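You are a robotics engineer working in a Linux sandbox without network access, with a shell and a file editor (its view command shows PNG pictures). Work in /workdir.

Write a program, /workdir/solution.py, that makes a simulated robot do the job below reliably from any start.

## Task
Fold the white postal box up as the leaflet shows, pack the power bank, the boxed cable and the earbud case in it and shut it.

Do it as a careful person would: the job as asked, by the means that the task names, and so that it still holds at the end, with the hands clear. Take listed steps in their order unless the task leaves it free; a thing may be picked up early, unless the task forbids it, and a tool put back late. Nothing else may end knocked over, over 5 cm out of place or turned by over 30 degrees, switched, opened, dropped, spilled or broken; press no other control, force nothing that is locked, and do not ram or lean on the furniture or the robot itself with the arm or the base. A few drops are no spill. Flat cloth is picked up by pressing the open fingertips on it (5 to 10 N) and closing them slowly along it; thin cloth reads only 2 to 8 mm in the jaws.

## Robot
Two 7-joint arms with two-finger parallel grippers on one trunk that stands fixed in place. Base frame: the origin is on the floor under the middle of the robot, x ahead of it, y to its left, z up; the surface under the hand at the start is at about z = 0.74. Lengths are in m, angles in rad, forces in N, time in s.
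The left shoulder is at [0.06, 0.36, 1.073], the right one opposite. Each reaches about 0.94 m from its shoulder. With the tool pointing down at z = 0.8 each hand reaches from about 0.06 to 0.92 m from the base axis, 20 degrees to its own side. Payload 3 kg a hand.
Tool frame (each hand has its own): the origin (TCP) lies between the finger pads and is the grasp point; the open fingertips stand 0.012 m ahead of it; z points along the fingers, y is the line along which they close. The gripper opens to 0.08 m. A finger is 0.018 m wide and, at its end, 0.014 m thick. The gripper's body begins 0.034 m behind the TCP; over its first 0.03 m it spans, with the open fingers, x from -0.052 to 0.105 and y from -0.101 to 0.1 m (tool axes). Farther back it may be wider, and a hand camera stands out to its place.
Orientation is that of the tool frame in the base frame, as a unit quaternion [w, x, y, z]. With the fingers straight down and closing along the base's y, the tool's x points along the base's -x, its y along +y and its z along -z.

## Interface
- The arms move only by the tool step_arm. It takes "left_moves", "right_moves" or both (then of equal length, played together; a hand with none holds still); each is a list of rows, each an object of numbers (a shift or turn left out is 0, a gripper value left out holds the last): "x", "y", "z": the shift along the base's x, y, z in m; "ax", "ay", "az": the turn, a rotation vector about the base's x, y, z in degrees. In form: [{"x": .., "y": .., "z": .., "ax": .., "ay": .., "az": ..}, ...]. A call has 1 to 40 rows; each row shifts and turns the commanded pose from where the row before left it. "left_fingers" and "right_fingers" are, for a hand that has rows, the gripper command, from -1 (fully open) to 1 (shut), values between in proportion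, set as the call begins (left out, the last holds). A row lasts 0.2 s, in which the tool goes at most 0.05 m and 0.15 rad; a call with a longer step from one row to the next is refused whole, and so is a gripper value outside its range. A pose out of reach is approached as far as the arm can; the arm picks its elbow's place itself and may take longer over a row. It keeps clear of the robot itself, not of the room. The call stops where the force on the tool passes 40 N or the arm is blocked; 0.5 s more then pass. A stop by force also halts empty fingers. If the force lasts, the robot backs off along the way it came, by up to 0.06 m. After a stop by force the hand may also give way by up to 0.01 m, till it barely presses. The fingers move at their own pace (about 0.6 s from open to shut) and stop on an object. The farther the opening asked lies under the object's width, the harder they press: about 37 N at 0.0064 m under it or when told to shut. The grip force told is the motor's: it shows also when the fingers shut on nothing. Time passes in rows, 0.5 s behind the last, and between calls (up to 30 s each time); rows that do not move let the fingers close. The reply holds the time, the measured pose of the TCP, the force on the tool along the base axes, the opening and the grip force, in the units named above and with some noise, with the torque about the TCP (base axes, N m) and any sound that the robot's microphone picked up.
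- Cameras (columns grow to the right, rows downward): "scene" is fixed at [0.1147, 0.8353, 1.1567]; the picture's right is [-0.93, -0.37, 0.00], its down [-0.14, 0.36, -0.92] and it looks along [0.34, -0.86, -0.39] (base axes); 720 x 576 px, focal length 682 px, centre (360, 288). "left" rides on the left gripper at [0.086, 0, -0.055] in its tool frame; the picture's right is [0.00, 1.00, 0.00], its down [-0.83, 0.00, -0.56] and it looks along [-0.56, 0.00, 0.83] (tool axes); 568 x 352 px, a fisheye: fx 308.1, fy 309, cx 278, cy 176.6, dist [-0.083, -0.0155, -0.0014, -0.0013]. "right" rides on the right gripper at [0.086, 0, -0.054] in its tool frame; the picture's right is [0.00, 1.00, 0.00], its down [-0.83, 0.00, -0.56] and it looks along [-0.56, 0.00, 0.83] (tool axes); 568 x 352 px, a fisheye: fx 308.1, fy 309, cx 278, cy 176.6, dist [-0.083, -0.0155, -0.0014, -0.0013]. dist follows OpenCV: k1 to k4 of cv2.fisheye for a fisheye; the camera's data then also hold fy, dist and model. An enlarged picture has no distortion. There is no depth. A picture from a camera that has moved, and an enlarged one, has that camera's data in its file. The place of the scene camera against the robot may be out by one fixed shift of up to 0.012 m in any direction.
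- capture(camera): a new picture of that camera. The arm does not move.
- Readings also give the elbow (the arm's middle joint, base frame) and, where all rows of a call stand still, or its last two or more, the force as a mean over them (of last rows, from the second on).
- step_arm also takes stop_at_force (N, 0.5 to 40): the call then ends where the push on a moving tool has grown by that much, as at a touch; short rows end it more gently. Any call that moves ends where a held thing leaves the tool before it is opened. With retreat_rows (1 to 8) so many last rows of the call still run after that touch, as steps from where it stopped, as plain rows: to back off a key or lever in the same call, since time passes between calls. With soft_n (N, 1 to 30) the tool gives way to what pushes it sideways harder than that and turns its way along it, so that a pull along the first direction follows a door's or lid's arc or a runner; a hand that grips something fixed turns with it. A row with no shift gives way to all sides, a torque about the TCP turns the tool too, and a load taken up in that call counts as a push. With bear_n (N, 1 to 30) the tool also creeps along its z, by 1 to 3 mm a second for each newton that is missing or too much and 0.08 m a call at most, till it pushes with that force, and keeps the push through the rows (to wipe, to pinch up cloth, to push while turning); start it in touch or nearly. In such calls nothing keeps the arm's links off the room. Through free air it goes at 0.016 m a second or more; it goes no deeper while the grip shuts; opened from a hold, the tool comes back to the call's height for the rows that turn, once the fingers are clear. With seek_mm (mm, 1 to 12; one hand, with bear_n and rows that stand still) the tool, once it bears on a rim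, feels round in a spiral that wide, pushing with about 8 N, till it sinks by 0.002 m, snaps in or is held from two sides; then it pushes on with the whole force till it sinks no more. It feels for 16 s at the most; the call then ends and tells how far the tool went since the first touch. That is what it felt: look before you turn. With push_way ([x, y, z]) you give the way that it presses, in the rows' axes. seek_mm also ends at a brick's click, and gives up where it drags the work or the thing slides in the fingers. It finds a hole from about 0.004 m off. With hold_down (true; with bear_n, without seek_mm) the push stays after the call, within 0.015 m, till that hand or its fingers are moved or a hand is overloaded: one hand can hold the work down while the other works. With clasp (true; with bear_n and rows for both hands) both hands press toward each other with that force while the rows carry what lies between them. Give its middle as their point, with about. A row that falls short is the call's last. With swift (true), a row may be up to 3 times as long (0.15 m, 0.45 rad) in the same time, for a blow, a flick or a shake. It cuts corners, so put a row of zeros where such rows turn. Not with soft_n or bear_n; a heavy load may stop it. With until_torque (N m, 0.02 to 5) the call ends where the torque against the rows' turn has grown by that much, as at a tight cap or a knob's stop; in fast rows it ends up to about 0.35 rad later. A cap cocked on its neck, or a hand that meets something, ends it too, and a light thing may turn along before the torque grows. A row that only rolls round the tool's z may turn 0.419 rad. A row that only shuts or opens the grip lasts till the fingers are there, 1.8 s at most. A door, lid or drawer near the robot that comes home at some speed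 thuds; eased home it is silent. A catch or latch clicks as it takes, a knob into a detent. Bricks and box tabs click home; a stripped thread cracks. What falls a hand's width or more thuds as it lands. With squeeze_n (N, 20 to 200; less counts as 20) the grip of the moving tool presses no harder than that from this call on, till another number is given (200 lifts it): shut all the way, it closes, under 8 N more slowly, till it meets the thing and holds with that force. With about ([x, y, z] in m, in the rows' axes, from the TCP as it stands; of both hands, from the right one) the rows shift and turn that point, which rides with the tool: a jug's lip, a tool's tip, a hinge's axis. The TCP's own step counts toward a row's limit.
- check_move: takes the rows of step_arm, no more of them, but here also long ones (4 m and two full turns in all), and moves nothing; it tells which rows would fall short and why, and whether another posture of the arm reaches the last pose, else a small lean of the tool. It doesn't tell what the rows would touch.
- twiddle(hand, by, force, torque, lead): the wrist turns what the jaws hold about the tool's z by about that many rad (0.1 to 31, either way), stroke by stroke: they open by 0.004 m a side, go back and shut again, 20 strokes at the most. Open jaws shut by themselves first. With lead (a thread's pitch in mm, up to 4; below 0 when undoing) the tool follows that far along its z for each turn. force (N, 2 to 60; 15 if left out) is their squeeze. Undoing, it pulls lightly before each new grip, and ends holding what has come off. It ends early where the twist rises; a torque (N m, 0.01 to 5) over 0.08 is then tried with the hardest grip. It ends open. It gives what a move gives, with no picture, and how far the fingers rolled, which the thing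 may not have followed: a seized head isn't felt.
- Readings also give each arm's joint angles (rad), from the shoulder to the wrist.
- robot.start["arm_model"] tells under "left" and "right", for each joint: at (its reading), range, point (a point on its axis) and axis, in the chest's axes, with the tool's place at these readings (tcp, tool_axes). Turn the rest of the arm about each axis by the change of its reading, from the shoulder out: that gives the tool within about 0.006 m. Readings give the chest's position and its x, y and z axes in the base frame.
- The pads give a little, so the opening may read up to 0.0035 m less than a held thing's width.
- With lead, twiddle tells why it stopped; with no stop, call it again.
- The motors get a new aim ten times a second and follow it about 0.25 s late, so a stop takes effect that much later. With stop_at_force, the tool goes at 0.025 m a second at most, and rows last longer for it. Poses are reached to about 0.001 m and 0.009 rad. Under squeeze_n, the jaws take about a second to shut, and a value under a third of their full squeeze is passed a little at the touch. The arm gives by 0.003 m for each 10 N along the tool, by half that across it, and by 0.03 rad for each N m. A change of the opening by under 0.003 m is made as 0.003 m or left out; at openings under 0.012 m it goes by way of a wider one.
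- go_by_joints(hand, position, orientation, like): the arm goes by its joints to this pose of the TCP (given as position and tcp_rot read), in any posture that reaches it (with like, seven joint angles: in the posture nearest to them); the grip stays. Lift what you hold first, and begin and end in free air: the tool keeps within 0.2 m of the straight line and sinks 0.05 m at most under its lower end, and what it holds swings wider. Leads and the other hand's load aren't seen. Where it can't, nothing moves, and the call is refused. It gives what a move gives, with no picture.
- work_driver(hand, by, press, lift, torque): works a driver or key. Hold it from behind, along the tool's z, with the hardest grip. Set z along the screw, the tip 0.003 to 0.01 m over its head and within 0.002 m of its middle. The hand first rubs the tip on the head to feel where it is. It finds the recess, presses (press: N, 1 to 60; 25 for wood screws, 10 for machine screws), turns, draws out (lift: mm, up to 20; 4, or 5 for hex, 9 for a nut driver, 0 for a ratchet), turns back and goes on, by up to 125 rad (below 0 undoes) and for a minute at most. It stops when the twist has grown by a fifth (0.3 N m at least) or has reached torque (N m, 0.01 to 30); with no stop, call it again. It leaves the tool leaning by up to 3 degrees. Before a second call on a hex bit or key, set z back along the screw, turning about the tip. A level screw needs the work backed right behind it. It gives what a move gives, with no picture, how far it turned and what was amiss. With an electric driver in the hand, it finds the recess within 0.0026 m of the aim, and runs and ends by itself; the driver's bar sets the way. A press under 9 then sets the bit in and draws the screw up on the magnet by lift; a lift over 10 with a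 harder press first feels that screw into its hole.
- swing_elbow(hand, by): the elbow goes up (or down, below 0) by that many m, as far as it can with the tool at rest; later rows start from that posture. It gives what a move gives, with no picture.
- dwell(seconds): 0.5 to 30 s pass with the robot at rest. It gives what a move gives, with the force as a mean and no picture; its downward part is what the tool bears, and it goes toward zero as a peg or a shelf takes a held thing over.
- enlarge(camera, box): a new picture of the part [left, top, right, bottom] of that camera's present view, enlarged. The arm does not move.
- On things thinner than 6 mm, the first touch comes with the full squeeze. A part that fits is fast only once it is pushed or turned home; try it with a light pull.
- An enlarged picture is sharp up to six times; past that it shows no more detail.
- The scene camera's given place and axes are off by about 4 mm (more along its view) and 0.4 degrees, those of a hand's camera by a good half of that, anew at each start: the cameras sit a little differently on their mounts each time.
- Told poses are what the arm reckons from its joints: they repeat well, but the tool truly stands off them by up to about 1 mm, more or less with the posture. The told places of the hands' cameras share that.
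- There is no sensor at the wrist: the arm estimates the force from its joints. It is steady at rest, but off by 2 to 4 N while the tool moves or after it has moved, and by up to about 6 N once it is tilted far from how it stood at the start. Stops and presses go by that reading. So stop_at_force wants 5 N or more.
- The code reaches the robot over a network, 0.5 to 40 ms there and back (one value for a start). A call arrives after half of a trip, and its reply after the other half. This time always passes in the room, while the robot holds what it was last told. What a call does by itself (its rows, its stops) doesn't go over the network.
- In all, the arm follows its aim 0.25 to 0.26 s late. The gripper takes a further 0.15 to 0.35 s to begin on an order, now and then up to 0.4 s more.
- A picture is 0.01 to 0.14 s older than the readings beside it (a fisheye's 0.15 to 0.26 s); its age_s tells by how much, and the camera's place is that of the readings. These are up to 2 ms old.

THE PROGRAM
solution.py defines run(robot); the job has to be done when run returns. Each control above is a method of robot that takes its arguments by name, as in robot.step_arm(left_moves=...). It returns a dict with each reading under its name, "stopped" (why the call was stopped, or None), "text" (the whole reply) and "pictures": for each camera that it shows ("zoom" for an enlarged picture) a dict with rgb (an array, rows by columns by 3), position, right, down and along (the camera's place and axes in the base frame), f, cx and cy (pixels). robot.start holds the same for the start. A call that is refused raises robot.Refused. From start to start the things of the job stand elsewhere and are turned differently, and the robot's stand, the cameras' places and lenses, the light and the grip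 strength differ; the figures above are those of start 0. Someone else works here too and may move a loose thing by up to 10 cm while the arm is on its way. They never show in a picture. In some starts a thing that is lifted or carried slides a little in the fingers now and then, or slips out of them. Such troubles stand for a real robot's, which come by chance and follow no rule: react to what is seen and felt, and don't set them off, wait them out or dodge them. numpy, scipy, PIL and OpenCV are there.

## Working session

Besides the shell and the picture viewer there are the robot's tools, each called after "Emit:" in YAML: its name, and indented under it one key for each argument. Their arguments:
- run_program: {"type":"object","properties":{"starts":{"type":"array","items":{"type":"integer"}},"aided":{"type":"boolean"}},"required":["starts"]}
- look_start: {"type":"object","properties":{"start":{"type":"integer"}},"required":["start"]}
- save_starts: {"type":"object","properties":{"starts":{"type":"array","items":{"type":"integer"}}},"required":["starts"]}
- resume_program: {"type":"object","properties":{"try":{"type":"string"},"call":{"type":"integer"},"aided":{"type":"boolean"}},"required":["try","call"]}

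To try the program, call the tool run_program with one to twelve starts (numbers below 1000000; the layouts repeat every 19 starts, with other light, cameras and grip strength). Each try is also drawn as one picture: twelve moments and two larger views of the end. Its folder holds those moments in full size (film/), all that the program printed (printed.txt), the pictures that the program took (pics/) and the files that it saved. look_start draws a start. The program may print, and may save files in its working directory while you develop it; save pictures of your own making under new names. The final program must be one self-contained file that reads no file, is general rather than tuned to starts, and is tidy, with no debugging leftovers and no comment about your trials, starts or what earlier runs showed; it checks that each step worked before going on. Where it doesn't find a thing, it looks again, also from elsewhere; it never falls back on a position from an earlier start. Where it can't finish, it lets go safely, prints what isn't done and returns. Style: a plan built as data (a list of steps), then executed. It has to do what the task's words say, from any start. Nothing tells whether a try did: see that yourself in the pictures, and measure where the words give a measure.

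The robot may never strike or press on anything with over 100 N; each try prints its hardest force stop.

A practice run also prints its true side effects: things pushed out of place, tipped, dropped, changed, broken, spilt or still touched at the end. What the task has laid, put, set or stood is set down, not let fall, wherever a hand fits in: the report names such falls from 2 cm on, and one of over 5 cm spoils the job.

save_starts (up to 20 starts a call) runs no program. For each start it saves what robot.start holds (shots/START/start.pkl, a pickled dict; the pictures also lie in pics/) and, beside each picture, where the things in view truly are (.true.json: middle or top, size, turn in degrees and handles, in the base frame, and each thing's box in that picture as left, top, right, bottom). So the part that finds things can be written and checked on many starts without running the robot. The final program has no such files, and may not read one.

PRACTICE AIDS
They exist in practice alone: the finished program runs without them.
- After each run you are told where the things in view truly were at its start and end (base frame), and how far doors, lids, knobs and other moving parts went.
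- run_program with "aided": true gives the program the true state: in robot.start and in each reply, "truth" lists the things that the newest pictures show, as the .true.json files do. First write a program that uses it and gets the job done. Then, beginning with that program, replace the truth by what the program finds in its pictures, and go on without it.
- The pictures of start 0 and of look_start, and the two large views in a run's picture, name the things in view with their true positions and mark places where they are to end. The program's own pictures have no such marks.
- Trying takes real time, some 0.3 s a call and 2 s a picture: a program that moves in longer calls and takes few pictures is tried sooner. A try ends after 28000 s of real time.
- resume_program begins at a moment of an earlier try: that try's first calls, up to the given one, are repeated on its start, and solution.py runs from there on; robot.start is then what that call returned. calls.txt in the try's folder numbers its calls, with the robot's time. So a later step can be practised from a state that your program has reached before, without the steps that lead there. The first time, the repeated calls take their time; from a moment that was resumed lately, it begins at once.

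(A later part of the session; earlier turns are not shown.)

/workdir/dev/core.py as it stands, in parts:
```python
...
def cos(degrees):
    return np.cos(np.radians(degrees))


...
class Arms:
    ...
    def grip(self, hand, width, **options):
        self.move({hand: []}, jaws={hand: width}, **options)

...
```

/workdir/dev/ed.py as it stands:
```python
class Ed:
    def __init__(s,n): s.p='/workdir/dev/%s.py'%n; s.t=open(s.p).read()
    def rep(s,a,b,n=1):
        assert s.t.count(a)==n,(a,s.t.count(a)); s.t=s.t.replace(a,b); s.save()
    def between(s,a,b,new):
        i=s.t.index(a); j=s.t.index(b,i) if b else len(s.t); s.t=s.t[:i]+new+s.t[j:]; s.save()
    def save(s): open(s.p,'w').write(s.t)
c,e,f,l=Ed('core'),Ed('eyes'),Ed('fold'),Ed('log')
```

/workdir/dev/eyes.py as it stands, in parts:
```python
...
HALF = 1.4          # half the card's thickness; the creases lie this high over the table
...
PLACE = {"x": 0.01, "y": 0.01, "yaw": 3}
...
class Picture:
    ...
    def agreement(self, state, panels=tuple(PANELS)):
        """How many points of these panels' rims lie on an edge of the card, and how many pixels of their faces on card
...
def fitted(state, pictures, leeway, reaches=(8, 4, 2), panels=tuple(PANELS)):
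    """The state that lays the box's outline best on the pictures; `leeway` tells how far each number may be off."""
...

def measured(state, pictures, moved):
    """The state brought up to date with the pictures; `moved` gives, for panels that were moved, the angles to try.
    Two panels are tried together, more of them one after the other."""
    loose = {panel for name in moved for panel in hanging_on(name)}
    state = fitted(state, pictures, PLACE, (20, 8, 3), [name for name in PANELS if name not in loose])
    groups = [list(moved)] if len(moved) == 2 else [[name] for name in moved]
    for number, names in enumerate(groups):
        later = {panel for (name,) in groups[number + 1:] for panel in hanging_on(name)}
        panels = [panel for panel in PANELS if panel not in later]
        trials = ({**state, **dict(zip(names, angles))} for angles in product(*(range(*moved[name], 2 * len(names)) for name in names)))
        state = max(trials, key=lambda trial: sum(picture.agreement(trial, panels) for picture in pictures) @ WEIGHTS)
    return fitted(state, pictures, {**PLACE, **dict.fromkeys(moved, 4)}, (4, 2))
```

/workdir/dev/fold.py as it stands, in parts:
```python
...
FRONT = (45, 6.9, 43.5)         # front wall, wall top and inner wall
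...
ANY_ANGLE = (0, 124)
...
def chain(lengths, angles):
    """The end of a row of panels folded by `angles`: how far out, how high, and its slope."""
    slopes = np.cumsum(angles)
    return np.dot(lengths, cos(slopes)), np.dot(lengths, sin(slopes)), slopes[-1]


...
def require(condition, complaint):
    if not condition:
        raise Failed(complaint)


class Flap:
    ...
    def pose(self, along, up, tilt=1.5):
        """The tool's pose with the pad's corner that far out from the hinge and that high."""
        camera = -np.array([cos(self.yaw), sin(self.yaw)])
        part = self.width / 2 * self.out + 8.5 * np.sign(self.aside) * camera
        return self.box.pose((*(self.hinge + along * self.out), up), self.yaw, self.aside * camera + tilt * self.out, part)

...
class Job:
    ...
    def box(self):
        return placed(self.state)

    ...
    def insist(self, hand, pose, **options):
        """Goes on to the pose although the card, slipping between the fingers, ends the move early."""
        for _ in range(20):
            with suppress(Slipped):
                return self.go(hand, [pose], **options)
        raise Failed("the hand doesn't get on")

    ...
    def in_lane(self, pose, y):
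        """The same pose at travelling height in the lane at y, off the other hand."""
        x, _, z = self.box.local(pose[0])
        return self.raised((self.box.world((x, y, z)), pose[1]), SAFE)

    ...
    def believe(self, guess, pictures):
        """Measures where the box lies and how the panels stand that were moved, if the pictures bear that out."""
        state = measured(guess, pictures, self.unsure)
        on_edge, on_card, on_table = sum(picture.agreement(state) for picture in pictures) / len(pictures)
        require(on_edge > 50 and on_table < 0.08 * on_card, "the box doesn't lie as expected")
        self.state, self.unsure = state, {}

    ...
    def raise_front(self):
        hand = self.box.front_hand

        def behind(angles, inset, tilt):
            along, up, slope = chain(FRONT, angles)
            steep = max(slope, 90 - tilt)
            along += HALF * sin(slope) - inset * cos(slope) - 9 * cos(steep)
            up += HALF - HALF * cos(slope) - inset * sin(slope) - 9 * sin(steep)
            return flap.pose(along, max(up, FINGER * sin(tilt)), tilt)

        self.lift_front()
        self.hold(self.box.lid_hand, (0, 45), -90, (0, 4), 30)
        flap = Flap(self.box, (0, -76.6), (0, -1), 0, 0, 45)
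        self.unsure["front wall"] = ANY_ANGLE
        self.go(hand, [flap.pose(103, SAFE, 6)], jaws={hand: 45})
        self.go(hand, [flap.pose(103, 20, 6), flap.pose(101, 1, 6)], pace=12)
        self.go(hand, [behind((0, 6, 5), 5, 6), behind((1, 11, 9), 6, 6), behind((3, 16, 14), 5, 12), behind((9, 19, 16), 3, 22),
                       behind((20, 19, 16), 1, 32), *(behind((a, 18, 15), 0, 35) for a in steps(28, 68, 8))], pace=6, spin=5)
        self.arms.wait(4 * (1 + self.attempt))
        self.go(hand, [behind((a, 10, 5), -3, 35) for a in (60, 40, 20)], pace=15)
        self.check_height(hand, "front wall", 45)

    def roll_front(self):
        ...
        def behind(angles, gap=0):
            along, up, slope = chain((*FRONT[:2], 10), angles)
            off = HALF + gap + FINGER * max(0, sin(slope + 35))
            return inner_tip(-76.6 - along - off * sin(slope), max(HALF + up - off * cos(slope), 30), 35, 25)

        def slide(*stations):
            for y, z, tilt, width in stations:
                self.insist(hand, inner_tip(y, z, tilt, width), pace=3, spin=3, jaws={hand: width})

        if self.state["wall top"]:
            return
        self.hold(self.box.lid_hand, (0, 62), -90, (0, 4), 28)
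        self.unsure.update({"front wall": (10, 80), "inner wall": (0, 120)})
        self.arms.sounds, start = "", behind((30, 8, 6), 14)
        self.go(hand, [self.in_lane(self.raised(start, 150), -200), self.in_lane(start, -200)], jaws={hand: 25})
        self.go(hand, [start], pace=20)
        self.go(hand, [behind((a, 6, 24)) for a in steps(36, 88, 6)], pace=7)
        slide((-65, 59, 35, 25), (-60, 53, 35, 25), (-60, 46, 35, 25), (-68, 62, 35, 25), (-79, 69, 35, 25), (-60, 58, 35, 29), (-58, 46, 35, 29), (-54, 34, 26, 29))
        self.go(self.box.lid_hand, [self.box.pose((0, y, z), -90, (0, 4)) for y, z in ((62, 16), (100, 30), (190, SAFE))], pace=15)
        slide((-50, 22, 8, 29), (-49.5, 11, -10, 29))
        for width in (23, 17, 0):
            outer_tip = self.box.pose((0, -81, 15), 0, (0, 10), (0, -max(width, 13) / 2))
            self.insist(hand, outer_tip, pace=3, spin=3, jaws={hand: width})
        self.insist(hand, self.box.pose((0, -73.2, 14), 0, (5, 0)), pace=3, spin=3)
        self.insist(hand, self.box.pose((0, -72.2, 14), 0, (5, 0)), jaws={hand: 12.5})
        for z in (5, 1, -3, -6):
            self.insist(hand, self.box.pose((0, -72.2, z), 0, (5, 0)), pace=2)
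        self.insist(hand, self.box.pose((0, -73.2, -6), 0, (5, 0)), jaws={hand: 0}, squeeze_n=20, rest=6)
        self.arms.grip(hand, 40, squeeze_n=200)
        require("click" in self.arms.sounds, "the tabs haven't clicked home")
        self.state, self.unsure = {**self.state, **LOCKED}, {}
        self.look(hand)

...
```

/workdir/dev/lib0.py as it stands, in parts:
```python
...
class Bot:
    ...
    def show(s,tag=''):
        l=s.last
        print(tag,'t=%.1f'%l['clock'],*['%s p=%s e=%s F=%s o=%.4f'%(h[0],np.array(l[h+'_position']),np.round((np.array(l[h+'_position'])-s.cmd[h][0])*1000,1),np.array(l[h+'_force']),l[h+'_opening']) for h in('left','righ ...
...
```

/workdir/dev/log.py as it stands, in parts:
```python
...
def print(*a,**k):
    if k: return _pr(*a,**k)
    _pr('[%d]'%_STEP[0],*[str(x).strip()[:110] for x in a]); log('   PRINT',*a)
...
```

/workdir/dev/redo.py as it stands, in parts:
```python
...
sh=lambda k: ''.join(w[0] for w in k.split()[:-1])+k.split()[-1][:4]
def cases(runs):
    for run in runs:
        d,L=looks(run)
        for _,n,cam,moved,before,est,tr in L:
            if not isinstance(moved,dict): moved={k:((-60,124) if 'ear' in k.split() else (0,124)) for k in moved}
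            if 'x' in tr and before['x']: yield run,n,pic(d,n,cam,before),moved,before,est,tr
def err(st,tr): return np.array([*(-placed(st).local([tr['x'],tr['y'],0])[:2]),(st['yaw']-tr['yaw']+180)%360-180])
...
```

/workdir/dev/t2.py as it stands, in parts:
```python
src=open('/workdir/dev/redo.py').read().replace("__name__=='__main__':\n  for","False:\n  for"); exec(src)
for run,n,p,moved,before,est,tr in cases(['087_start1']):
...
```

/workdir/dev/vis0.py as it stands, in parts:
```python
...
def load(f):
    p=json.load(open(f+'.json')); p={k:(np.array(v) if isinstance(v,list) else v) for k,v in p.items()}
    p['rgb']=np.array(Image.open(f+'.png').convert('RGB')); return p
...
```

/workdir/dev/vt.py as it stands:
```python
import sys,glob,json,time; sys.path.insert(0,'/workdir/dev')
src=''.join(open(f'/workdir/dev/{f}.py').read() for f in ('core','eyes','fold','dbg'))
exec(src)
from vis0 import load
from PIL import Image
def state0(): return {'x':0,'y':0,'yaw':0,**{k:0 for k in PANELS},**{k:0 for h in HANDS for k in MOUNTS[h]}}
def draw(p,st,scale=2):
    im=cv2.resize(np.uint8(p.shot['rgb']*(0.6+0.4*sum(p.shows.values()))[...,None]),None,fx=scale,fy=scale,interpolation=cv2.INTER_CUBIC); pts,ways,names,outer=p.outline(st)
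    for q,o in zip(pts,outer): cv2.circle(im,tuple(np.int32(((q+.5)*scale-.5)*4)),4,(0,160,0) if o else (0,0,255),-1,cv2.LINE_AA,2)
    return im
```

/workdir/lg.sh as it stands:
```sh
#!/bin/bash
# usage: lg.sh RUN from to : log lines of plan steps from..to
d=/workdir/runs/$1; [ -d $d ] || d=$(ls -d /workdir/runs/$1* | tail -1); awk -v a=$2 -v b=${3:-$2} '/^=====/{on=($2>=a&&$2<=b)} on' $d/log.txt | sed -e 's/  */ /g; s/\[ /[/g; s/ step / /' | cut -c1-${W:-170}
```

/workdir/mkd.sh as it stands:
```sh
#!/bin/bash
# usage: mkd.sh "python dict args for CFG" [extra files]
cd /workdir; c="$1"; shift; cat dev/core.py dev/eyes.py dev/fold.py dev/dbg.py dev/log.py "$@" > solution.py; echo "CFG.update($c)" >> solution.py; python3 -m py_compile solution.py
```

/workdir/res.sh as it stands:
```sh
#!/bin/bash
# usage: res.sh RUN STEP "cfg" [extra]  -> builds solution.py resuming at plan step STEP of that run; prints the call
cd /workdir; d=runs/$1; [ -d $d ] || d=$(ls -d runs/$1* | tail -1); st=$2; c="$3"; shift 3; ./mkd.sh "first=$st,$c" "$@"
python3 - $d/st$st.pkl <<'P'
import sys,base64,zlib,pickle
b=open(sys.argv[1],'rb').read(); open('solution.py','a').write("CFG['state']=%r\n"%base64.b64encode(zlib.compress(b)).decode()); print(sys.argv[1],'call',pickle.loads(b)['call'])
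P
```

```bash
cd /workdir; python3 - <<'E'
import pickle,glob
for d in ['089_start3','089_start14','089_start6','089_start1','088_start6','088_start14','087_start1','096_start3']:
    R=pickle.load(open('runs/%s/rec.pkl'%d,'rb'))
    o=[]
    for r in R:
        if r[0]=='look' and r[6].get('far side',0)>60:
            t=r[6]; o.append('%d:%.0f/%.0f'%(r[1],t.get('far side',-1),t.get('near side',-1)))
    print(d,' '.join(o[:14]))
E
./lg.sh 089_start3 5 8 | grep -v "^[0-9]* t[0-9]* \*L" | cut -c1-130 | head -70
```

```text
089_start3 134:87/24 145:87/92 154:87/92 162:84/92 170:84/87 179:84/87 209:84/87 217:84/87 226:84/87 267:88/88 275:88/88 307:88/91 314:88/91 346:88/91
089_start14 226:90/21 237:90/93 245:90/93 253:86/93 261:86/88 270:86/88 313:86/88 321:86/88 330:86/88 371:90/91 379:90/91 410:90/91 417:90/91 448:90/91
089_start6 185:91/20 196:91/93 204:91/93 212:87/93 220:87/89 229:87/89 245:87/89 253:87/89 261:87/89 294:89/89 301:89/89 332:89/89 339:89/89 370:89/89
089_start1 164:92/30 175:92/92 183:92/92 191:87/92 199:87/89 208:87/89 240:87/89 248:87/89
088_start6 184:91/20 195:91/94 202:91/94 210:87/94 218:87/89 226:87/89 242:87/89 250:87/89 259:87/89 312:90/90 331:90/90 342:90/90 360:90/90 371:90/90
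088_start14 172:91/20 183:91/93 191:91/93 199:87/93 207:87/89 216:87/89 232:87/89 240:87/89 249:87/89 305:90/90 320:90/90 331:90/90 348:90/90 359:90/90
087_start1 177:92/19 188:92/94 196:92/94 204:88/94 212:88/89 220:88/89 235:88/89 257:88/89 266:88/89 280:88/89 288:88/89 297:88/89 323:88/89 330:88/89
096_start3 226:84/87
===== 5 fold the far side up call 114
115 t135 L [-0.4 27.1 6. ] F[5 3 25] o79 *W [0.3 -124.6 171.5] F[-2 1 0] o80 j6 0.5 0.9
 LOOK (123, 'right') [0. 0. -0.] | x 0.6602 y -0.0566 yaw 1.47
 AGREE [175.3 57934. 108. ]
125 t145 L [2. 46.3 3.5] F[-1 3 25] o80 *W [114.9 -104.8 84.5] F[-2 -2 -1] o80 j6 0.8 0.9
126 t146 L [2. 46.3 3.5] F[0 1 24] o80 *W [114.8 -43.1 84.7] F[-2 -2 0] o80 j6 0.8 0.9
127 t148 L [2. 46.2 3.5] F[-1 2 24] o80 *W [112.5 -42.5 8. ] F[-2 1 -1] o80 j6 0.8 0.9
128 t153 L [1.8 46.1 3.5] F[0 2 23] o80 *W [31.8 -43.1 28.9] F[2 -1 15] o80 j6 0.8 0.6
129 t169 dwel L [1.7 46.1 3.5] F[-1 2 24] o80 W [29.9 -43.2 26.8] F[2 -2 11] o80 j6 0.8 0.6
130 t171 L [1.7 46.1 3.5] F[-2 2 24] o80 *W [78.3 -42.8 38.7] F[-2 -1 0] o80 j6 0.8 0.8
131 t172 L [1.7 46.1 3.5] F[-1 2 23] o80 *W [78.3 -42.7 82.1] F[-2 1 -2] o80 j6 0.8 0.8
132 t173 L [1.7 46. 3.5] F[-4 4 25] o80 *W [78.8 -105. 82.2] F[-2 0 -1] o80 j6 0.8 0.8
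133 t175 L [1.7 46. 3.5] F[-3 2 25] o80 *W [-0. -123.7 171.4] F[0 0 0] o80 j6 0.8 0.9
 LOOK (134, 'right') [-0.4 0.8 0.1] fside=88/87 ffear=-11/-13 fbear=-38/-13 | x 0.6594 y -0.0562 yaw 1.62
 AGREE [186.2 54236. 87. ]
===== 6 fold the near side up call 135
136 t177 L [2.7 45.6 3.5] F[-3 3 25] o80 *W [-114.8 -105.3 86.2] F[0 -1 -1] o80 j6 0.8 0.4
137 t178 L [2.7 45.5 3.5] F[-3 1 24] o80 *W [-114.7 -43.5 84.9] F[-1 -1 -1] o80 j6 0.8 0.4
138 t180 L [2.7 45.5 3.5] F[-3 2 25] o80 *W [-112.2 -43.2 7.6] F[-2 0 0] o80 j6 0.8 0.2
139 t185 L [3.1 45.5 3.5] F[-1 2 23] o80 *W [-29.6 -43. 27.3] F[-13 -4 16] o80 j6 0.8 0.5
140 t200 dwel L [3.3 45.5 3.5] F[-1 2 24] o80 W [-26.9 -43.2 23.8] F[-5 -2 7] o80 j6 0.8 0.5
141 t202 L [3.3 45.5 3.5] F[-1 2 24] o80 *W [-78.2 -43.4 38.9] F[-1 -1 0] o80 j6 0.8 0.4
142 t203 L [3.3 45.4 3.5] F[-1 2 24] o80 *W [-78.6 -43.5 81.6] F[0 -1 -1] o80 j6 0.8 0.4
143 t204 L [3.3 45.4 3.5] F[1 2 24] o80 *W [-78.1 -105.1 82.1] F[-1 0 0] o80 j6 0.8 0.4
144 t207 L [3.3 45.4 3.5] F[0 2 24] o80 *W [0.2 -124.1 171.2] F[-1 0 0] o80 j6 0.8 1.0
 LOOK (145, 'right') [0.4 1.7 0. ] fbear=-38/-13 nside=91/92 nfear=-29/-30 nbear=-38/-30 | x 0.6610 y -0.0557 yaw 1.63
 AGREE [205.1 50861. 292. ]
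===== 7 fold the far front ear in call 146
 LOOK (154, 'right') [0.7 0.2 0. ] fbear=-38/-13 nbear=-38/-30 | x 0.6605 y -0.0565 yaw 1.57
 AGREE [280.4 57131. 270. ]
156 t218 L [0.4 105.3 3.7] F[-3 0 18] o80 *W [141. -87. 81.1] F[-1 -1 1] o0 j6 0.7 1.3
157 t219 L [0.4 105.3 3.7] F[-2 1 18] o80 *W [140.7 -86.8 13.8] F[-1 -1 0] o0 j6 0.7 1.2
158 t224 L [0.4 105.2 3.7] F[-2 0 18] o80 *W [72.6 -46.7 12.3] F[-2 -2 -1] o0 j6 0.7 0.6
159 t230 dwel L [0.4 105.2 3.7] F[-2 1 18] o80 j6 0.7 0.6
160 t232 L [0.4 105.2 3.7] F[-3 1 18] o80 *W [76. -102.8 11.9] F[-1 1 0] o0 j6 0.7 0.8
161 t236 L [0.4 105.2 3.7] F[-2 1 18] o80 *W [0.2 -124.7 171.6] F[-1 -1 0] o79 j6 0.7 1.0
 LOOK (162, 'right') [-0.4 -0. 0.2] ffear=90/91 fbear=-38/-13 nbear=-38/-30 | x 0.6595 y -0.0570 yaw 1.66
 AGREE [258. 55417. 300.]
===== 8 fold the near front ear in call 163
164 t240 L [1.6 105.7 3.7] F[-2 1 19] o80 *W [-140.4 -87.4 80.5] F[0 -1 0] o0 j6 0.7 0.5
165 t241 L [1.6 105.7 3.7] F[-2 1 19] o80 *W [-141. -87.3 12.1] F[0 -1 1] o0 j6 0.7 0.4
166 t246 L [1.6 105.7 3.7] F[-2 0 18] o80 *W [-72. -47.3 12.3] F[1 -3 0] o0 j6 0.7 0.6
167 t253 dwel L [1.6 105.7 3.7] F[-2 1 18] o80 j6 0.7 0.6
168 t254 L [1.6 105.6 3.7] F[-2 1 18] o80 *W [-76.6 -104.2 12.8] F[0 0 -2] o0 j6 0.7 0.3
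169 t259 L [1.6 105.6 3.7] F[-2 1 19] o80 *W [-0.3 -125.6 171.7] F[0 0 0] o80 j6 0.7 1.1
 LOOK (170, 'right') [0.8 0.1 -0.1] fbear=-38/-13 nfear=90/90 nbear=-38/-30 | x 0.6606 y -0.0569 yaw 1.42
 AGREE [221.7 53386. 190. ]
```

```bash
cd /workdir; python3 - <<'E'
exec(open('/workdir/dev/ed.py').read())
f.rep("chain((*FRONT[:2], 10), angles)","chain((*FRONT[:2], 14), angles)")
f.rep("max(HALF + up - off * cos(slope), 30), 35, 25)","max(HALF + up - off * cos(slope), 37), 35, 42)")
f.rep("self.in_lane(start, -200)], jaws={hand: 25})","self.in_lane(start, -200)], jaws={hand: 42})")
f.rep("slide((-65, 59, 35, 25), (-60, 53, 35, 25), (-60, 46, 35, 25), (-68, 62, 35, 25), (-79, 69, 35, 25), (-60, 58, 35, 29), (-58, 46, 35, 29), (-54, 34, 26, 29))",
"slide((-62, 62, 35, 42), (-56, 57, 35, 42), (-45, 54, 35, 42), (-53, 52, 35, 36), (-53, 45, 32, 33), (-51, 36, 28, 32))")
E
./res.sh 089_start3 11 "last=11" dev/x3.py
```

```text
runs/089_start3/st11.pkl call 218
```

Emit:
resume_program:
  try: "089_start3"
  call: 218
  aided: true

```text
start 3: the program ran to its end; ended at 374 s after 57 calls; force stops 0; side effects: none; picture: runs/097_start3/film.png
truly, at the start (base frame, m): white postal box middle [0.712, 0.056, 0.741], turned 6.0 degrees; power bank middle [0.613, 0.446, 0.75], turned -58.0 degrees; white postal box inside top [0.712, 0.058, 0.743], turned 6.0 degrees; boxed cable middle [0.597, -0.212, 0.75], turned -9.0 degrees; earbud case middle [0.697, -0.446, 0.75], turned 52.0 degrees; white postal box left front ear middle [0.6, -0.059, 0.741], turned to -0.0 degrees (shut 90.0, open 0.0); white postal box left lid wing middle [0.578, 0.239, 0.741], turned to 0.0 degrees (shut 90.0, open 0.0); white postal box inner wall middle [0.728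, -0.094, 0.741], turned to 0.0 degrees (shut 90.0, open 0.0); white postal box left back ear middle [0.578, 0.141, 0.741], turned to 0.0 degrees (shut 90.0, open 0.0); white postal box wall top middle [0.725, -0.069, 0.741], turned to -0.0 degrees (shut 90.0, open 0.0); white postal box front wall middle [0.723, -0.043, 0.741], turned to -0.0 degrees (shut 90.0, open 0.0); white postal box lid middle [0.691, 0.248, 0.741], turned to 0.0 degrees (shut 90.0, open 0.0); white postal box left side middle [0.589, 0.043, 0.741], turned to 0.0 degrees (shut 90.0, open 0.0); white postal box lid flap middle [0.682, 0.337, 0.741], turned to 0.0 degrees (shut 90.0, open 0.0); white postal box back wall middle [0.701, 0.155, 0.741], turned to -0.0 degrees (shut 90.0, open 0.0); white postal box right front ear middle [0.846, -0.032, 0.741], turned to -0.0 degrees (shut 90.0, open 0.0)
truly, at the end (base frame, m): white postal box middle [0.661, -0.049, 0.742], turned 1.0 degrees; power bank middle [0.613, 0.446, 0.75], turned -58.0 degrees; white postal box inside top [0.661, -0.048, 0.743], turned 1.0 degrees; boxed cable middle [0.583, -0.256, 0.75], turned -6.0 degrees; earbud case middle [0.697, -0.446, 0.75], turned 52.0 degrees; white postal box inner wall middle [0.662, -0.131, 0.792], turned to 61.4 degrees (shut 90.0, open 0.0); white postal box wall top middle [0.663, -0.153, 0.781], turned to 45.3 degrees (shut 90.0, open 0.0); white postal box front wall middle [0.662, -0.14, 0.76], turned to 52.8 degrees (shut 90.0, open 0.0); white postal box lid middle [0.656, 0.144, 0.741], turned to 0.0 degrees (shut 90.0, open 0.0); white postal box right front ear middle [0.736, -0.122, 0.765], turned to 88.5 degrees (shut 90.0, open 0.0); white postal box left front ear middle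 [0.589, -0.124, 0.764], turned to 89.4 degrees (shut 90.0, open 0.0); white postal box back wall middle [0.658, 0.05, 0.741], turned to -0.0 degrees (shut 90.0, open 0.0); white postal box lid flap middle [0.654, 0.234, 0.742], turned to 0.0 degrees (shut 90.0, open 0.0); white postal box left side middle [0.559, -0.051, 0.764], turned to 89.2 degrees (shut 90.0, open 0.0); white postal box right side middle [0.763, -0.047, 0.764], turned to 87.7 degrees (shut 90.0, open 0.0); white postal box left lid wing middle [0.542, 0.144, 0.742], turned to 0.1 degrees (shut 90.0, open 0.0)
truly, parts that move: white postal box left front ear turns from 90 (shut) to 0 (open) degrees: -0 at the start, -0 to 151.1 on the way, 89.4 at the end; white postal box left lid wing turns from 90 (shut) to 0 (open) degrees: 0 at the start, 0 to 0.1 on the way, 0.1 at the end; white postal box inner wall turns from 90 (shut) to 0 (open) degrees: 0 at the start, 0 to 111.5 on the way, 61.4 at the end; white postal box left back ear turns from 90 (shut) to 0 (open) degrees: 0 at the start, -30 to 0 on the way, -30 at the end; white postal box wall top turns from 90 (shut) to 0 (open) degrees: -0 at the start, -0 to 88 on the way, 45.3 at the end; white postal box front wall turns from 90 (shut) to 0 (open) degrees: -0 at the start, -0 to 98 on the way, 52.8 at the end; white postal box lid turns from 90 (shut) to 0 (open) degrees: 0 at the start, -0.3 to 0 on the way, 0 at the end; white postal box left side turns from 90 (shut) to 0 (open) degrees: 0 at the start, 0 to 89.4 on the way, 89.2 at the end
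228 w34 t1 i18 y0 -78.3 c3 [-121.   30.] e [-149.2   67.6] out [-212.   72.] in [-178.   96.] [-1. -1.] ears 91 90
229 w34 t1 i18 y0 -77.3 c3 [-120.   30.] e [-148.2   67.6] out [-187.   14.] in [-153.   38.] [-1. -0.] ears 91 90
230 w89 t3 i20 y0 -77.3 c3 [-78.  53.] e [-60.3  96.4] out [-114.   47.] in [-80.  71.] [-4. -2.] ears 91 90
231 w92 t15 i34 y0 -77.3 c3 [-74.  53.] e [-38.3  82.8] out [-102.   42.] in [-68.  65.] [-10.   1.] ears 105 117
232 w96 t16 i32 y0 -76.3 c3 [-69.  52.] e [-30.8  79.5] out [-94.  36.] in [-61.  60.] [-6.  1.] ears 139 138
233 w98 t28 i36 y0 -76.3 c3 [-66.  52.] e [-21.5  65.4] out [-83.  34.] in [-49.  58.] [-8.  5.] ears 143 151
234 w94 t29 i39 y0 -76.3 c3 [-69.  52.] e [-25.1  66.6] out [-83.  38.] in [-53.  59.] [0. 8.] ears 111 119
235 w92 t39 i44 y0 -76.3 c3 [-70.  52.] e [-23.8  56.2] out [-82.  36.] in [-53.  55.] [-1. 13.] ears 107 102
236 w92 t43 i54 y0 -76.3 c3 [-70.  51.] e [-24.2  44.1] out [-81.  34.] in [-53.  50.] [-4. 24.] ears 102 100
238 w87 t76 i64 y0 -76.3 c3 [-72.  48.] e [-40.5  14.1] out [-79.  22.] in [-50.  27.] [0. 4.] ears 89 89
239 w91 t88 i65 y0 -76.3 c3 [-69.  47.] e [-48.2   5. ] out [-80.  20.] in [-51.  15.] [-2.  4.] ears 92 92
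240 w90 t85 i76 y0 -78.3 c3 [-71.  47.] e [-56.3   2.9] out [-82.  19.] in [-59.  15.] [2. 4.] ears 92 90
241 w91 t75 i93 y0 -78.3 c3 [-71.  48.] e [-61.3   2.7] out [-83.  19.] in [-64.  15.] [0. 5.] ears 92 92
242 w90 t69 i111 y0 -77.3 c3 [-70.  49.] e [-70.9   2.3] out [-81.  18.] in [-70.  17.] [0. 4.] ears 90 90
243 w90 t68 i112 y0 -77.3 c3 [-71.  49.] e [-70.9   2.4] out [-79.  19.] in [-70.  19.] [2. 3.] ears 90 90
244 w89 t70 i105 y0 -78.3 c3 [-72.  49.] e [-67.2   2.6] out [-80.  17.] in [-67.  17.] [-0.  2.] ears 90 90
245 w89 t70 i104 y0 -78.3 c3 [-72.  49.] e [-67.3   2.6] out [-80.  10.] in [-67.  10.] [-2.  6.] ears 90 90
246 w89 t70 i104 y0 -79.3 c3 [-73.  49.] e [-68.3   2.6] out [-80.   7.] in [-67.   7.] [-2.  7.] ears 90 90
247 w89 t70 i104 y0 -79.3 c3 [-73.  49.] e [-68.4   2.6] out [-81.   5.] in [-67.   5.] [-3. 13.] ears 90 90
248 w89 t70 i104 y0 -79.3 c3 [-73.  49.] e [-68.4   2.6] out [-81.   5.] in [-67.   5.] [-4. 19.] ears 90 90
249 w89 t70 i104 y0 -79.3 c3 [-73.  49.] e [-68.6   2.5] out [-81.   5.] in [-68.   5.] [-2. 19.] ears 90 90
250 w88 t69 i88 y0 -78.3 c3 [-74.  49.] e [-53.7   7.1] out [-94.   5.] in [-54.   5.] [-0.  3.] ears 90 90
[11] the tabs haven't clicked home

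[11] NOT DONE
```

```bash
cd /workdir; python3 - <<'E'
exec(open('/workdir/dev/ed.py').read())
f.rep("(-45, 54, 35, 42), (-53, 52, 35, 36), (-53, 45, 32, 33), (-51, 36, 28, 32))","(-45, 54, 35, 42), (-60, 55, 35, 34), (-59, 44, 32, 31), (-54, 35, 26, 31))")
f.between("        for width in (23, 17, 0):","        self.arms.grip(hand, 40, squeeze_n=200)","""        for width in (23, 17, 10):
            outer_tip = self.box.pose((0, -81, 15), 0, (0, 10), (0, -max(width, 13) / 2))
            self.insist(hand, outer_tip, pace=3, spin=3, jaws={hand: width})
        for z, lean in ((14, 2), (5, 2), (1, 2), (-3, 2), (-7, 2), (-10, 2), (-10, -1)):
            self.insist(hand, self.box.pose((0, -73.2 - lean * 0.7, z), 0, (5, lean)), pace=2, spin=3)
""")
E
grep -n "def roll_front" -A42 dev/fold.py | tail -20; ./res.sh 089_start3 11 "last=11" dev/x3.py
```

```text
601-        self.go(hand, [start], pace=20)
602-        self.go(hand, [behind((a, 6, 24)) for a in steps(36, 88, 6)], pace=7)
603-        slide((-62, 62, 35, 42), (-56, 57, 35, 42), (-45, 54, 35, 42), (-60, 55, 35, 34), (-59, 44, 32, 31), (-54, 35, 26, 31))
604-        self.go(self.box.lid_hand, [self.box.pose((0, y, z), -90, (0, 4)) for y, z in ((62, 16), (100, 30), (190, SAFE))], pace=15)
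605-        slide((-50, 22, 8, 29), (-49.5, 11, -10, 29))
606-        for width in (23, 17, 10):
607-            outer_tip = self.box.pose((0, -81, 15), 0, (0, 10), (0, -max(width, 13) / 2))
608-            self.insist(hand, outer_tip, pace=3, spin=3, jaws={hand: width})
609-        for z, lean in ((14, 2), (5, 2), (1, 2), (-3, 2), (-7, 2), (-10, 2), (-10, -1)):
610-            self.insist(hand, self.box.pose((0, -73.2 - lean * 0.7, z), 0, (5, lean)), pace=2, spin=3)
611-        self.arms.grip(hand, 40, squeeze_n=200)
612-        require("click" in self.arms.sounds, "the tabs haven't clicked home")
613-        self.state, self.unsure = {**self.state, **LOCKED}, {}
614-        self.look(hand)
615-
616-    def lift_wing(self, side):
617-        hand, name = self.box.lid_hand, SIDES[side] + "wing"
618-        if self.height(name) >= 7:
619-            return
620-        self.hold(self.box.front_hand, (0, 178), 90, (0, -20), 30, 70)
runs/089_start3/st11.pkl call 218
```

Emit:
resume_program:
  try: "089_start3"
  call: 218
  aided: true

```text
start 3: the program ran to its end; ended at 375 s after 60 calls; force stops 0; side effects: none; picture: runs/098_start3/film.png
truly, at the start (base frame, m): white postal box middle [0.712, 0.056, 0.741], turned 6.0 degrees; power bank middle [0.613, 0.446, 0.75], turned -58.0 degrees; white postal box inside top [0.712, 0.058, 0.743], turned 6.0 degrees; boxed cable middle [0.597, -0.212, 0.75], turned -9.0 degrees; earbud case middle [0.697, -0.446, 0.75], turned 52.0 degrees; white postal box left front ear middle [0.6, -0.059, 0.741], turned to -0.0 degrees (shut 90.0, open 0.0); white postal box left lid wing middle [0.578, 0.239, 0.741], turned to 0.0 degrees (shut 90.0, open 0.0); white postal box inner wall middle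 [0.728, -0.094, 0.741], turned to 0.0 degrees (shut 90.0, open 0.0); white postal box left back ear middle [0.578, 0.141, 0.741], turned to 0.0 degrees (shut 90.0, open 0.0); white postal box wall top middle [0.725, -0.069, 0.741], turned to -0.0 degrees (shut 90.0, open 0.0); white postal box front wall middle [0.723, -0.043, 0.741], turned to -0.0 degrees (shut 90.0, open 0.0); white postal box lid middle [0.691, 0.248, 0.741], turned to 0.0 degrees (shut 90.0, open 0.0); white postal box left side middle [0.589, 0.043, 0.741], turned to 0.0 degrees (shut 90.0, open 0.0); white postal box lid flap middle [0.682, 0.337, 0.741], turned to 0.0 degrees (shut 90.0, open 0.0); white postal box back wall middle [0.701, 0.155, 0.741], turned to -0.0 degrees (shut 90.0, open 0.0); white postal box right front ear middle [0.846, -0.032, 0.741], turned to -0.0 degrees (shut 90.0, open 0.0)
truly, at the end (base frame, m): white postal box middle [0.663, -0.052, 0.742], turned 2.0 degrees; power bank middle [0.613, 0.446, 0.75], turned -58.0 degrees; white postal box inside top [0.663, -0.05, 0.743], turned 2.0 degrees; boxed cable middle [0.583, -0.256, 0.75], turned -6.0 degrees; white postal box lid middle [0.657, 0.141, 0.741], turned to -0.0 degrees (shut 90.0, open 0.0); white postal box back wall middle [0.66, 0.047, 0.742], turned to 0.0 degrees (shut 90.0, open 0.0); white postal box lid flap middle [0.654, 0.231, 0.742], turned to 0.0 degrees (shut 90.0, open 0.0); white postal box left lid wing middle [0.543, 0.141, 0.742], turned to 0.1 degrees (shut 90.0, open 0.0); white postal box wall top middle [0.665, -0.126, 0.787], turned to 82.4 degrees (shut 90.0, open 0.0); white postal box right lid wing middle [0.771, 0.147, 0.742], turned to 0.1 degrees (shut 90.0, open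 0.0); white postal box right back ear middle [0.767, 0.049, 0.764], turned to -13.1 degrees (shut 90.0, open 0.0); white postal box left back ear middle [0.546, 0.04, 0.764], turned to -30.0 degrees (shut 90.0, open 0.0); white postal box front wall middle [0.665, -0.129, 0.764], turned to 89.4 degrees (shut 90.0, open 0.0); white postal box inner wall middle [0.665, -0.122, 0.765], turned to 96.6 degrees (shut 90.0, open 0.0); white postal box left front ear middle [0.592, -0.128, 0.764], turned to 89.6 degrees (shut 90.0, open 0.0); white postal box right front ear middle [0.738, -0.123, 0.764], turned to 89.6 degrees (shut 90.0, open 0.0)
truly, parts that move: white postal box left front ear turns from 90 (shut) to 0 (open) degrees: -0 at the start, -0 to 132.6 on the way, 89.6 at the end; white postal box left lid wing turns from 90 (shut) to 0 (open) degrees: 0 at the start, 0 to 0.1 on the way, 0.1 at the end; white postal box inner wall turns from 90 (shut) to 0 (open) degrees: 0 at the start, 0 to 109.3 on the way, 96.6 at the end; white postal box left back ear turns from 90 (shut) to 0 (open) degrees: 0 at the start, -30 to 0 on the way, -30 at the end; white postal box wall top turns from 90 (shut) to 0 (open) degrees: -0 at the start, -0 to 97.7 on the way, 82.4 at the end; white postal box front wall turns from 90 (shut) to 0 (open) degrees: -0 at the start, -0 to 92.3 on the way, 89.4 at the end; white postal box lid turns from 90 (shut) to 0 (open) degrees: 0 at the start, -0.4 to 0 on the way, -0 at the end; white postal box left side turns from 90 (shut) to 0 (open) degrees: 0 at the start, 0 to 90.1 on the way, 90 at the end
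64.3] out [-187.   15.] in [-153.   39.] [-1. -0.] ears 91 90
230 w89 t3 i21 y0 -77.6 c3 [-78.  53.] e [-59.4  96. ] out [-114.   47.] in [-79.  71.] [-4. -2.] ears 91 90
231 w92 t15 i34 y0 -76.6 c3 [-73.  53.] e [-37.3  82.4] out [-101.   41.] in [-67.  65.] [-10.   2.] ears 105 117
232 w92 t23 i35 y0 -76.6 c3 [-72.  53.] e [-31.8  76.1] out [-95.  37.] in [-61.  61.] [-9.  4.] ears 111 133
233 w92 t38 i37 y0 -76.6 c3 [-71.  52.] e [-25.1  61.8] out [-81.  35.] in [-47.  59.] [-6.  4.] ears 110 127
234 w81 t40 i39 y0 -76.6 c3 [-80.  52.] e [-36.   67.5] out [-87.  41.] in [-59.  61.] [1. 6.] ears 91 90
235 w79 t64 i41 y0 -76.6 c3 [-80.  50.] e [-33.2  46.7] out [-84.  33.] in [-57.  50.] [-1.  7.] ears 91 90
236 w85 t80 i40 y0 -76.6 c3 [-74.  48.] e [-31.6  28.5] out [-81.  26.] in [-53.  40.] [-1.  6.] ears 91 89
238 w89 t97 i39 y0 -76.6 c3 [-70.  46.] e [-37.7  12.4] out [-78.  22.] in [-49.  27.] [-1.  6.] ears 91 91
239 w90 t98 i54 y0 -73.6 c3 [-67.  45.] e [-45.    4.5] out [-79.  20.] in [-49.  15.] [-3.  5.] ears 91 90
240 w90 t96 i61 y0 -75.6 c3 [-69.  46.] e [-50.5   3. ] out [-81.  20.] in [-55.  16.] [2. 7.] ears 91 90
241 w91 t83 i80 y0 -78.6 c3 [-71.  47.] e [-57.5   2.8] out [-82.  20.] in [-60.  17.] [-1.  6.] ears 92 92
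242 w91 t69 i109 y0 -76.6 c3 [-70.  49.] e [-68.5   2.4] out [-80.  19.] in [-68.  17.] [-0.  6.] ears 91 91
243 w90 t80 i100 y0 -77.7 c3 [-71.  48.] e [-71.2   1.1] out [-80.  17.] in [-70.  17.] [2. 2.] ears 90 90
[11] heard click, click
244 w90 t80 i100 y0 -77.7 c3 [-71.  48.] e [-71.2   1.1] out [-79.  16.] in [-69.  15.] [1. 4.] ears 90 90
245 w90 t81 i100 y0 -76.7 c3 [-70.  48.] e [-70.3   1.1] out [-79.   7.] in [-69.   7.] [-1.  5.] ears 90 90
246 w90 t81 i100 y0 -76.7 c3 [-70.  48.] e [-70.2   1. ] out [-79.   5.] in [-69.   4.] [-2.  7.] ears 90 90
247 w90 t81 i100 y0 -76.7 c3 [-70.  48.] e [-70.1   1. ] out [-79.   5.] in [-69.   4.] [-4. 15.] ears 90 90
248 w90 t81 i99 y0 -76.7 c3 [-70.  48.] e [-70.1   1. ] out [-79.   4.] in [-69.   4.] [-6. 24.] ears 90 90
249 w90 t82 i99 y0 -76.7 c3 [-70.  47.] e [-70.2   1. ] out [-79.   4.] in [-69.   4.] [-7. 30.] ears 90 90
250 w90 t82 i98 y0 -76.7 c3 [-70.  47.] e [-69.4   0.9] out [-78.   4.] in [-68.   4.] [-4. 30.] ears 90 90
251 w89 t82 i97 y0 -76.7 c3 [-70.  47.] e [-69.    0.9] out [-93.   3.] in [-53.   4.] [-0.  0.] ears 90 90
252 w89 t82 i97 y0 -76.7 c3 [-70.  47.] e [-69.    0.9] out [-125.  170.] in [-125.  170.] [-1. -0.] ears 90 90

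[11] END call 254 t=375
```

```bash
cd /workdir; python3 - <<'E'
exec(open('/workdir/dev/ed.py').read())
f.between("        for z, lean in ((14, 2), (5, 2)","        self.arms.grip(hand, 40, squeeze_n=200)","""        for z, lean in ((14, 2), (3, 2), (-4, 2), (-9, 2), (-9, -2), (14, -2), (14, 5), (-9, 5), (-9, 0)):
            if "click" not in self.arms.sounds:
                self.insist(hand, self.box.pose((0, -73.2 - 0.7 * lean, z), 0, (5, lean)), pace=2, spin=3)
""")
f.rep("        self.arms.grip(hand, 40, squeeze_n=200)\n        require(\"click\"","        self.arms.grip(hand, 60)\n        require(\"click\"")
E
cat dev/redo.py; cat dev/show.py | head -40; ./lg.sh 089_start1 9 11 | grep -E "LOOK|AGREE|=====" | head -20
```

```text
src=open('/workdir/dev/show.py').read().replace("__name__=='__main__'","False"); exec(src)
sh=lambda k: ''.join(w[0] for w in k.split()[:-1])+k.split()[-1][:4]
def cases(runs):
    for run in runs:
        d,L=looks(run)
        for _,n,cam,moved,before,est,tr in L:
            if not isinstance(moved,dict): moved={k:((-60,124) if 'ear' in k.split() else (0,124)) for k in moved}
            if 'x' in tr and before['x']: yield run,n,pic(d,n,cam,before),moved,before,est,tr
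def err(st,tr): return np.array([*(-placed(st).local([tr['x'],tr['y'],0])[:2]),(st['yaw']-tr['yaw']+180)%360-180])
if __name__=='__main__':
  for run,n,p,moved,before,est,tr in cases(sys.argv[1:]):
        t0=time.time(); st=measured(before,[p],moved)
        print(run,n,err(st,tr),' '.join('%s=%.0f/%.0f'%(sh(k),st[k],tr[k]) for k in PANELS if k in tr and (k in moved or abs(st[k]-tr[k])>4)),p.agreement(st).round())
exec(open('/workdir/dev/vt.py').read())
import pickle
def looks(run):
    d=(glob.glob(f'/workdir/runs/{run}') or sorted(glob.glob(f'/workdir/runs/{run}*')))[-1]; R=pickle.load(open(d+'/rec.pkl','rb'))
    fs=sorted([f[:-4] for f in glob.glob(d+'/pics/*.png') if 'scene' not in f and '/000_' not in f],key=lambda f:int(f.split('/')[-1].split('_')[0]))
    for r,f in zip([r for r in R if r[0]=='pic'],fs): FILES[d,r[1]]=f; TRUTH[d,r[1]]=r[3]; POSES[d,r[1]]=r[4] if len(r)>4 else None; assert f.endswith(r[2])
    return d,[r for r in R if r[0]=='look']
FILES={}; POSES={}; TRUTH={}
def pic(d,n,cam=None,st=None):
    f=FILES[d,n]; h=f.split('_')[-1]; P=POSES[d,n]
    if not P: return Picture(h,load(f),state0(),[])
    class A: pose=staticmethod(lambda k:P[k]); opening=staticmethod(lambda k:80)
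    class R: capture=staticmethod(lambda camera:{'pictures':{camera:load(f)}})
    j=Job.__new__(Job); j.arms=A; j.robot=R; j.state=st or state0(); return j.picture(h)
if __name__=='__main__':
    d,L=looks(sys.argv[1]); ims=[]; mode=sys.argv[2]; sc=1.4
    for _,n,cam,moved,before,est,tr in L:
        if str(n) in sys.argv[3:]:
            p=pic(d,n,cam); im=draw(p,est if mode=='e' else {**est,**tr},sc) if mode!='r' else cv2.resize(p.shot['rgb'],None,fx=sc,fy=sc,interpolation=cv2.INTER_CUBIC)
            cv2.putText(im,str(n),(5,20),0,0.7,(255,255,0),2); ims.append(im)
    if len(ims)%2: ims.append(ims[0]*0)
    Image.fromarray(np.vstack([np.hstack(ims[i:i+2]) for i in range(0,len(ims),2)])).save('/workdir/pics/t.png')
===== 9 lift the front call 200
 LOOK (208, 'right') [-2.3 -0.5 -0.1] fbear=-38/-32 nbear=-38/-32 | x 0.5013 y -0.0542 yaw 1.01
 AGREE [190.5 49096. 256. ]
 LOOK (240, 'right') [-1.7 -1.8 -0. ] iwall=30/25 fbear=-38/-32 nbear=-38/-32 | x 0.5023 y -0.0535 yaw 0.93
 AGREE [188.2 45805. 364. ]
===== 10 raise the front wall call 241
 LOOK (248, 'right') [4. 19.6 -0.1] fwall=15/31 iwall=30/25 fbear=-38/-32 nbear=-38/-32 | x 0.5078 y -0.0329 yaw 0.81
 AGREE [117.4 33697. 261. ]
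===== 11 roll the inner wall in call 249
```

```bash
cd /workdir; python3 dev/show.py 089_start1 t 240 248 && cp pics/t.png pics/a.png && python3 dev/show.py 088_start6 t 250 259 && python3 -c "
from PIL import Image; import numpy as np
Image.fromarray(np.vstack([np.array(Image.open('/workdir/pics/%s.png'%n)) for n in 'at'])).save('/workdir/pics/t.png')"
```

```text
(no output)
```

View /workdir/pics/t.png

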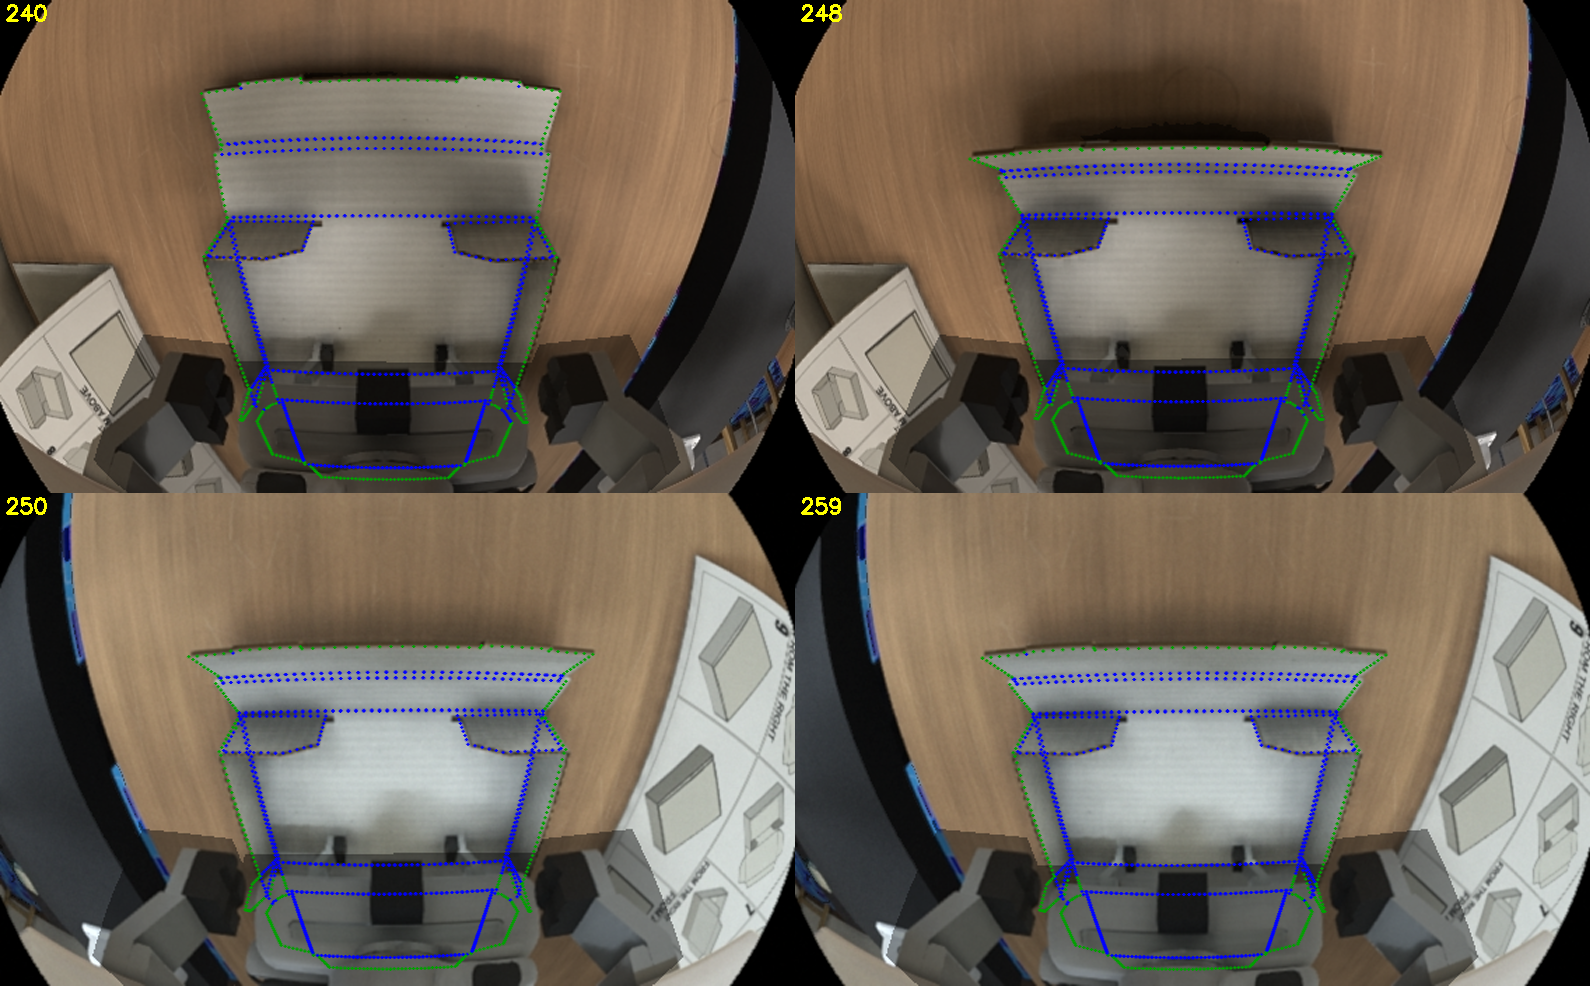

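```bash
cd /workdir; python3 - <<'E'
exec(open('/workdir/dev/ed.py').read())
e.rep("def measured(state, pictures, moved):","def measured(state, pictures, moved, held):")
e.rep("""Two panels are tried together, more of them one after the other.\"\"\"
""","""Two panels are tried together, more of them one after the other. A box that was `held` can't have gone far.\"\"\"
    leeway = {key: size / 10 if held else size for key, size in PLACE.items()}
""")
e.rep("state = fitted(state, pictures, PLACE, (20, 8, 3), [name","state = fitted(state, pictures, leeway, (6, 3) if held else (20, 8, 3), [name")
e.rep("return fitted(state, pictures, {**PLACE, **dict.fromkeys(moved, 4)}, (4, 2))","return fitted(state, pictures, {**leeway, **dict.fromkeys(moved, 4)}, (4, 2))")
f.rep("state = measured(guess, pictures, self.unsure)","state = measured(guess, pictures, self.unsure, bool(self.holds))")
f.rep("""        self.unsure["front wall"] = ANY_ANGLE
""","""        self.unsure.update({"front wall": (0, 70), "inner wall": (0, 44)})
""")
E
cat > dev/redo2.py <<'E'
src=open('/workdir/dev/redo.py').read().replace("__name__=='__main__'","False").replace("\"False\"); exec","\"False\"); exec")
exec(open('/workdir/dev/show.py').read().replace("__name__=='__main__'","False")); exec(src[src.index('sh=lambda'):])
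for run in sys.argv[1:]:
    prev=None
    for _,n,p,moved,before,est,tr in cases([run]):
        if tr.get('near front ear',0)<60 or tr.get('wall top',0)>20 or (tr.get('wall top') is None and tr.get('front wall',0)>60): continue
        if prev: before={**before,**{k:prev[k] for k in ('x','y','yaw','front wall','inner wall')}}
        if 'front wall' in moved: moved={"front wall": (0, 70), "inner wall": (0, 44)}
        t0=time.time(); st=prev=measured(before,[p],moved,bool(moved))
        print(run,n,err(est,tr),'->',err(st,tr),' '.join('%s=%.0f/%.0f'%(sh(k),st[k],tr[k]) for k in ('front wall','inner wall') if k in tr),p.agreement(st).round(),'%.1fs'%(time.time()-t0))
E
python3 dev/redo2.py 089_start1 088_start6 089_start6 089_start14 089_start3 087_start1 088_start14
```

```text
Traceback (most recent call last):
  File "/workdir/dev/redo2.py", line 2, in <module>
    exec(open('/workdir/dev/show.py').read().replace("__name__=='__main__'","False")); exec(src[src.index('sh=lambda'):])
                                                                                                ~~~~~~~~~^^^^^^^^^^^^^
ValueError: substring not found
```

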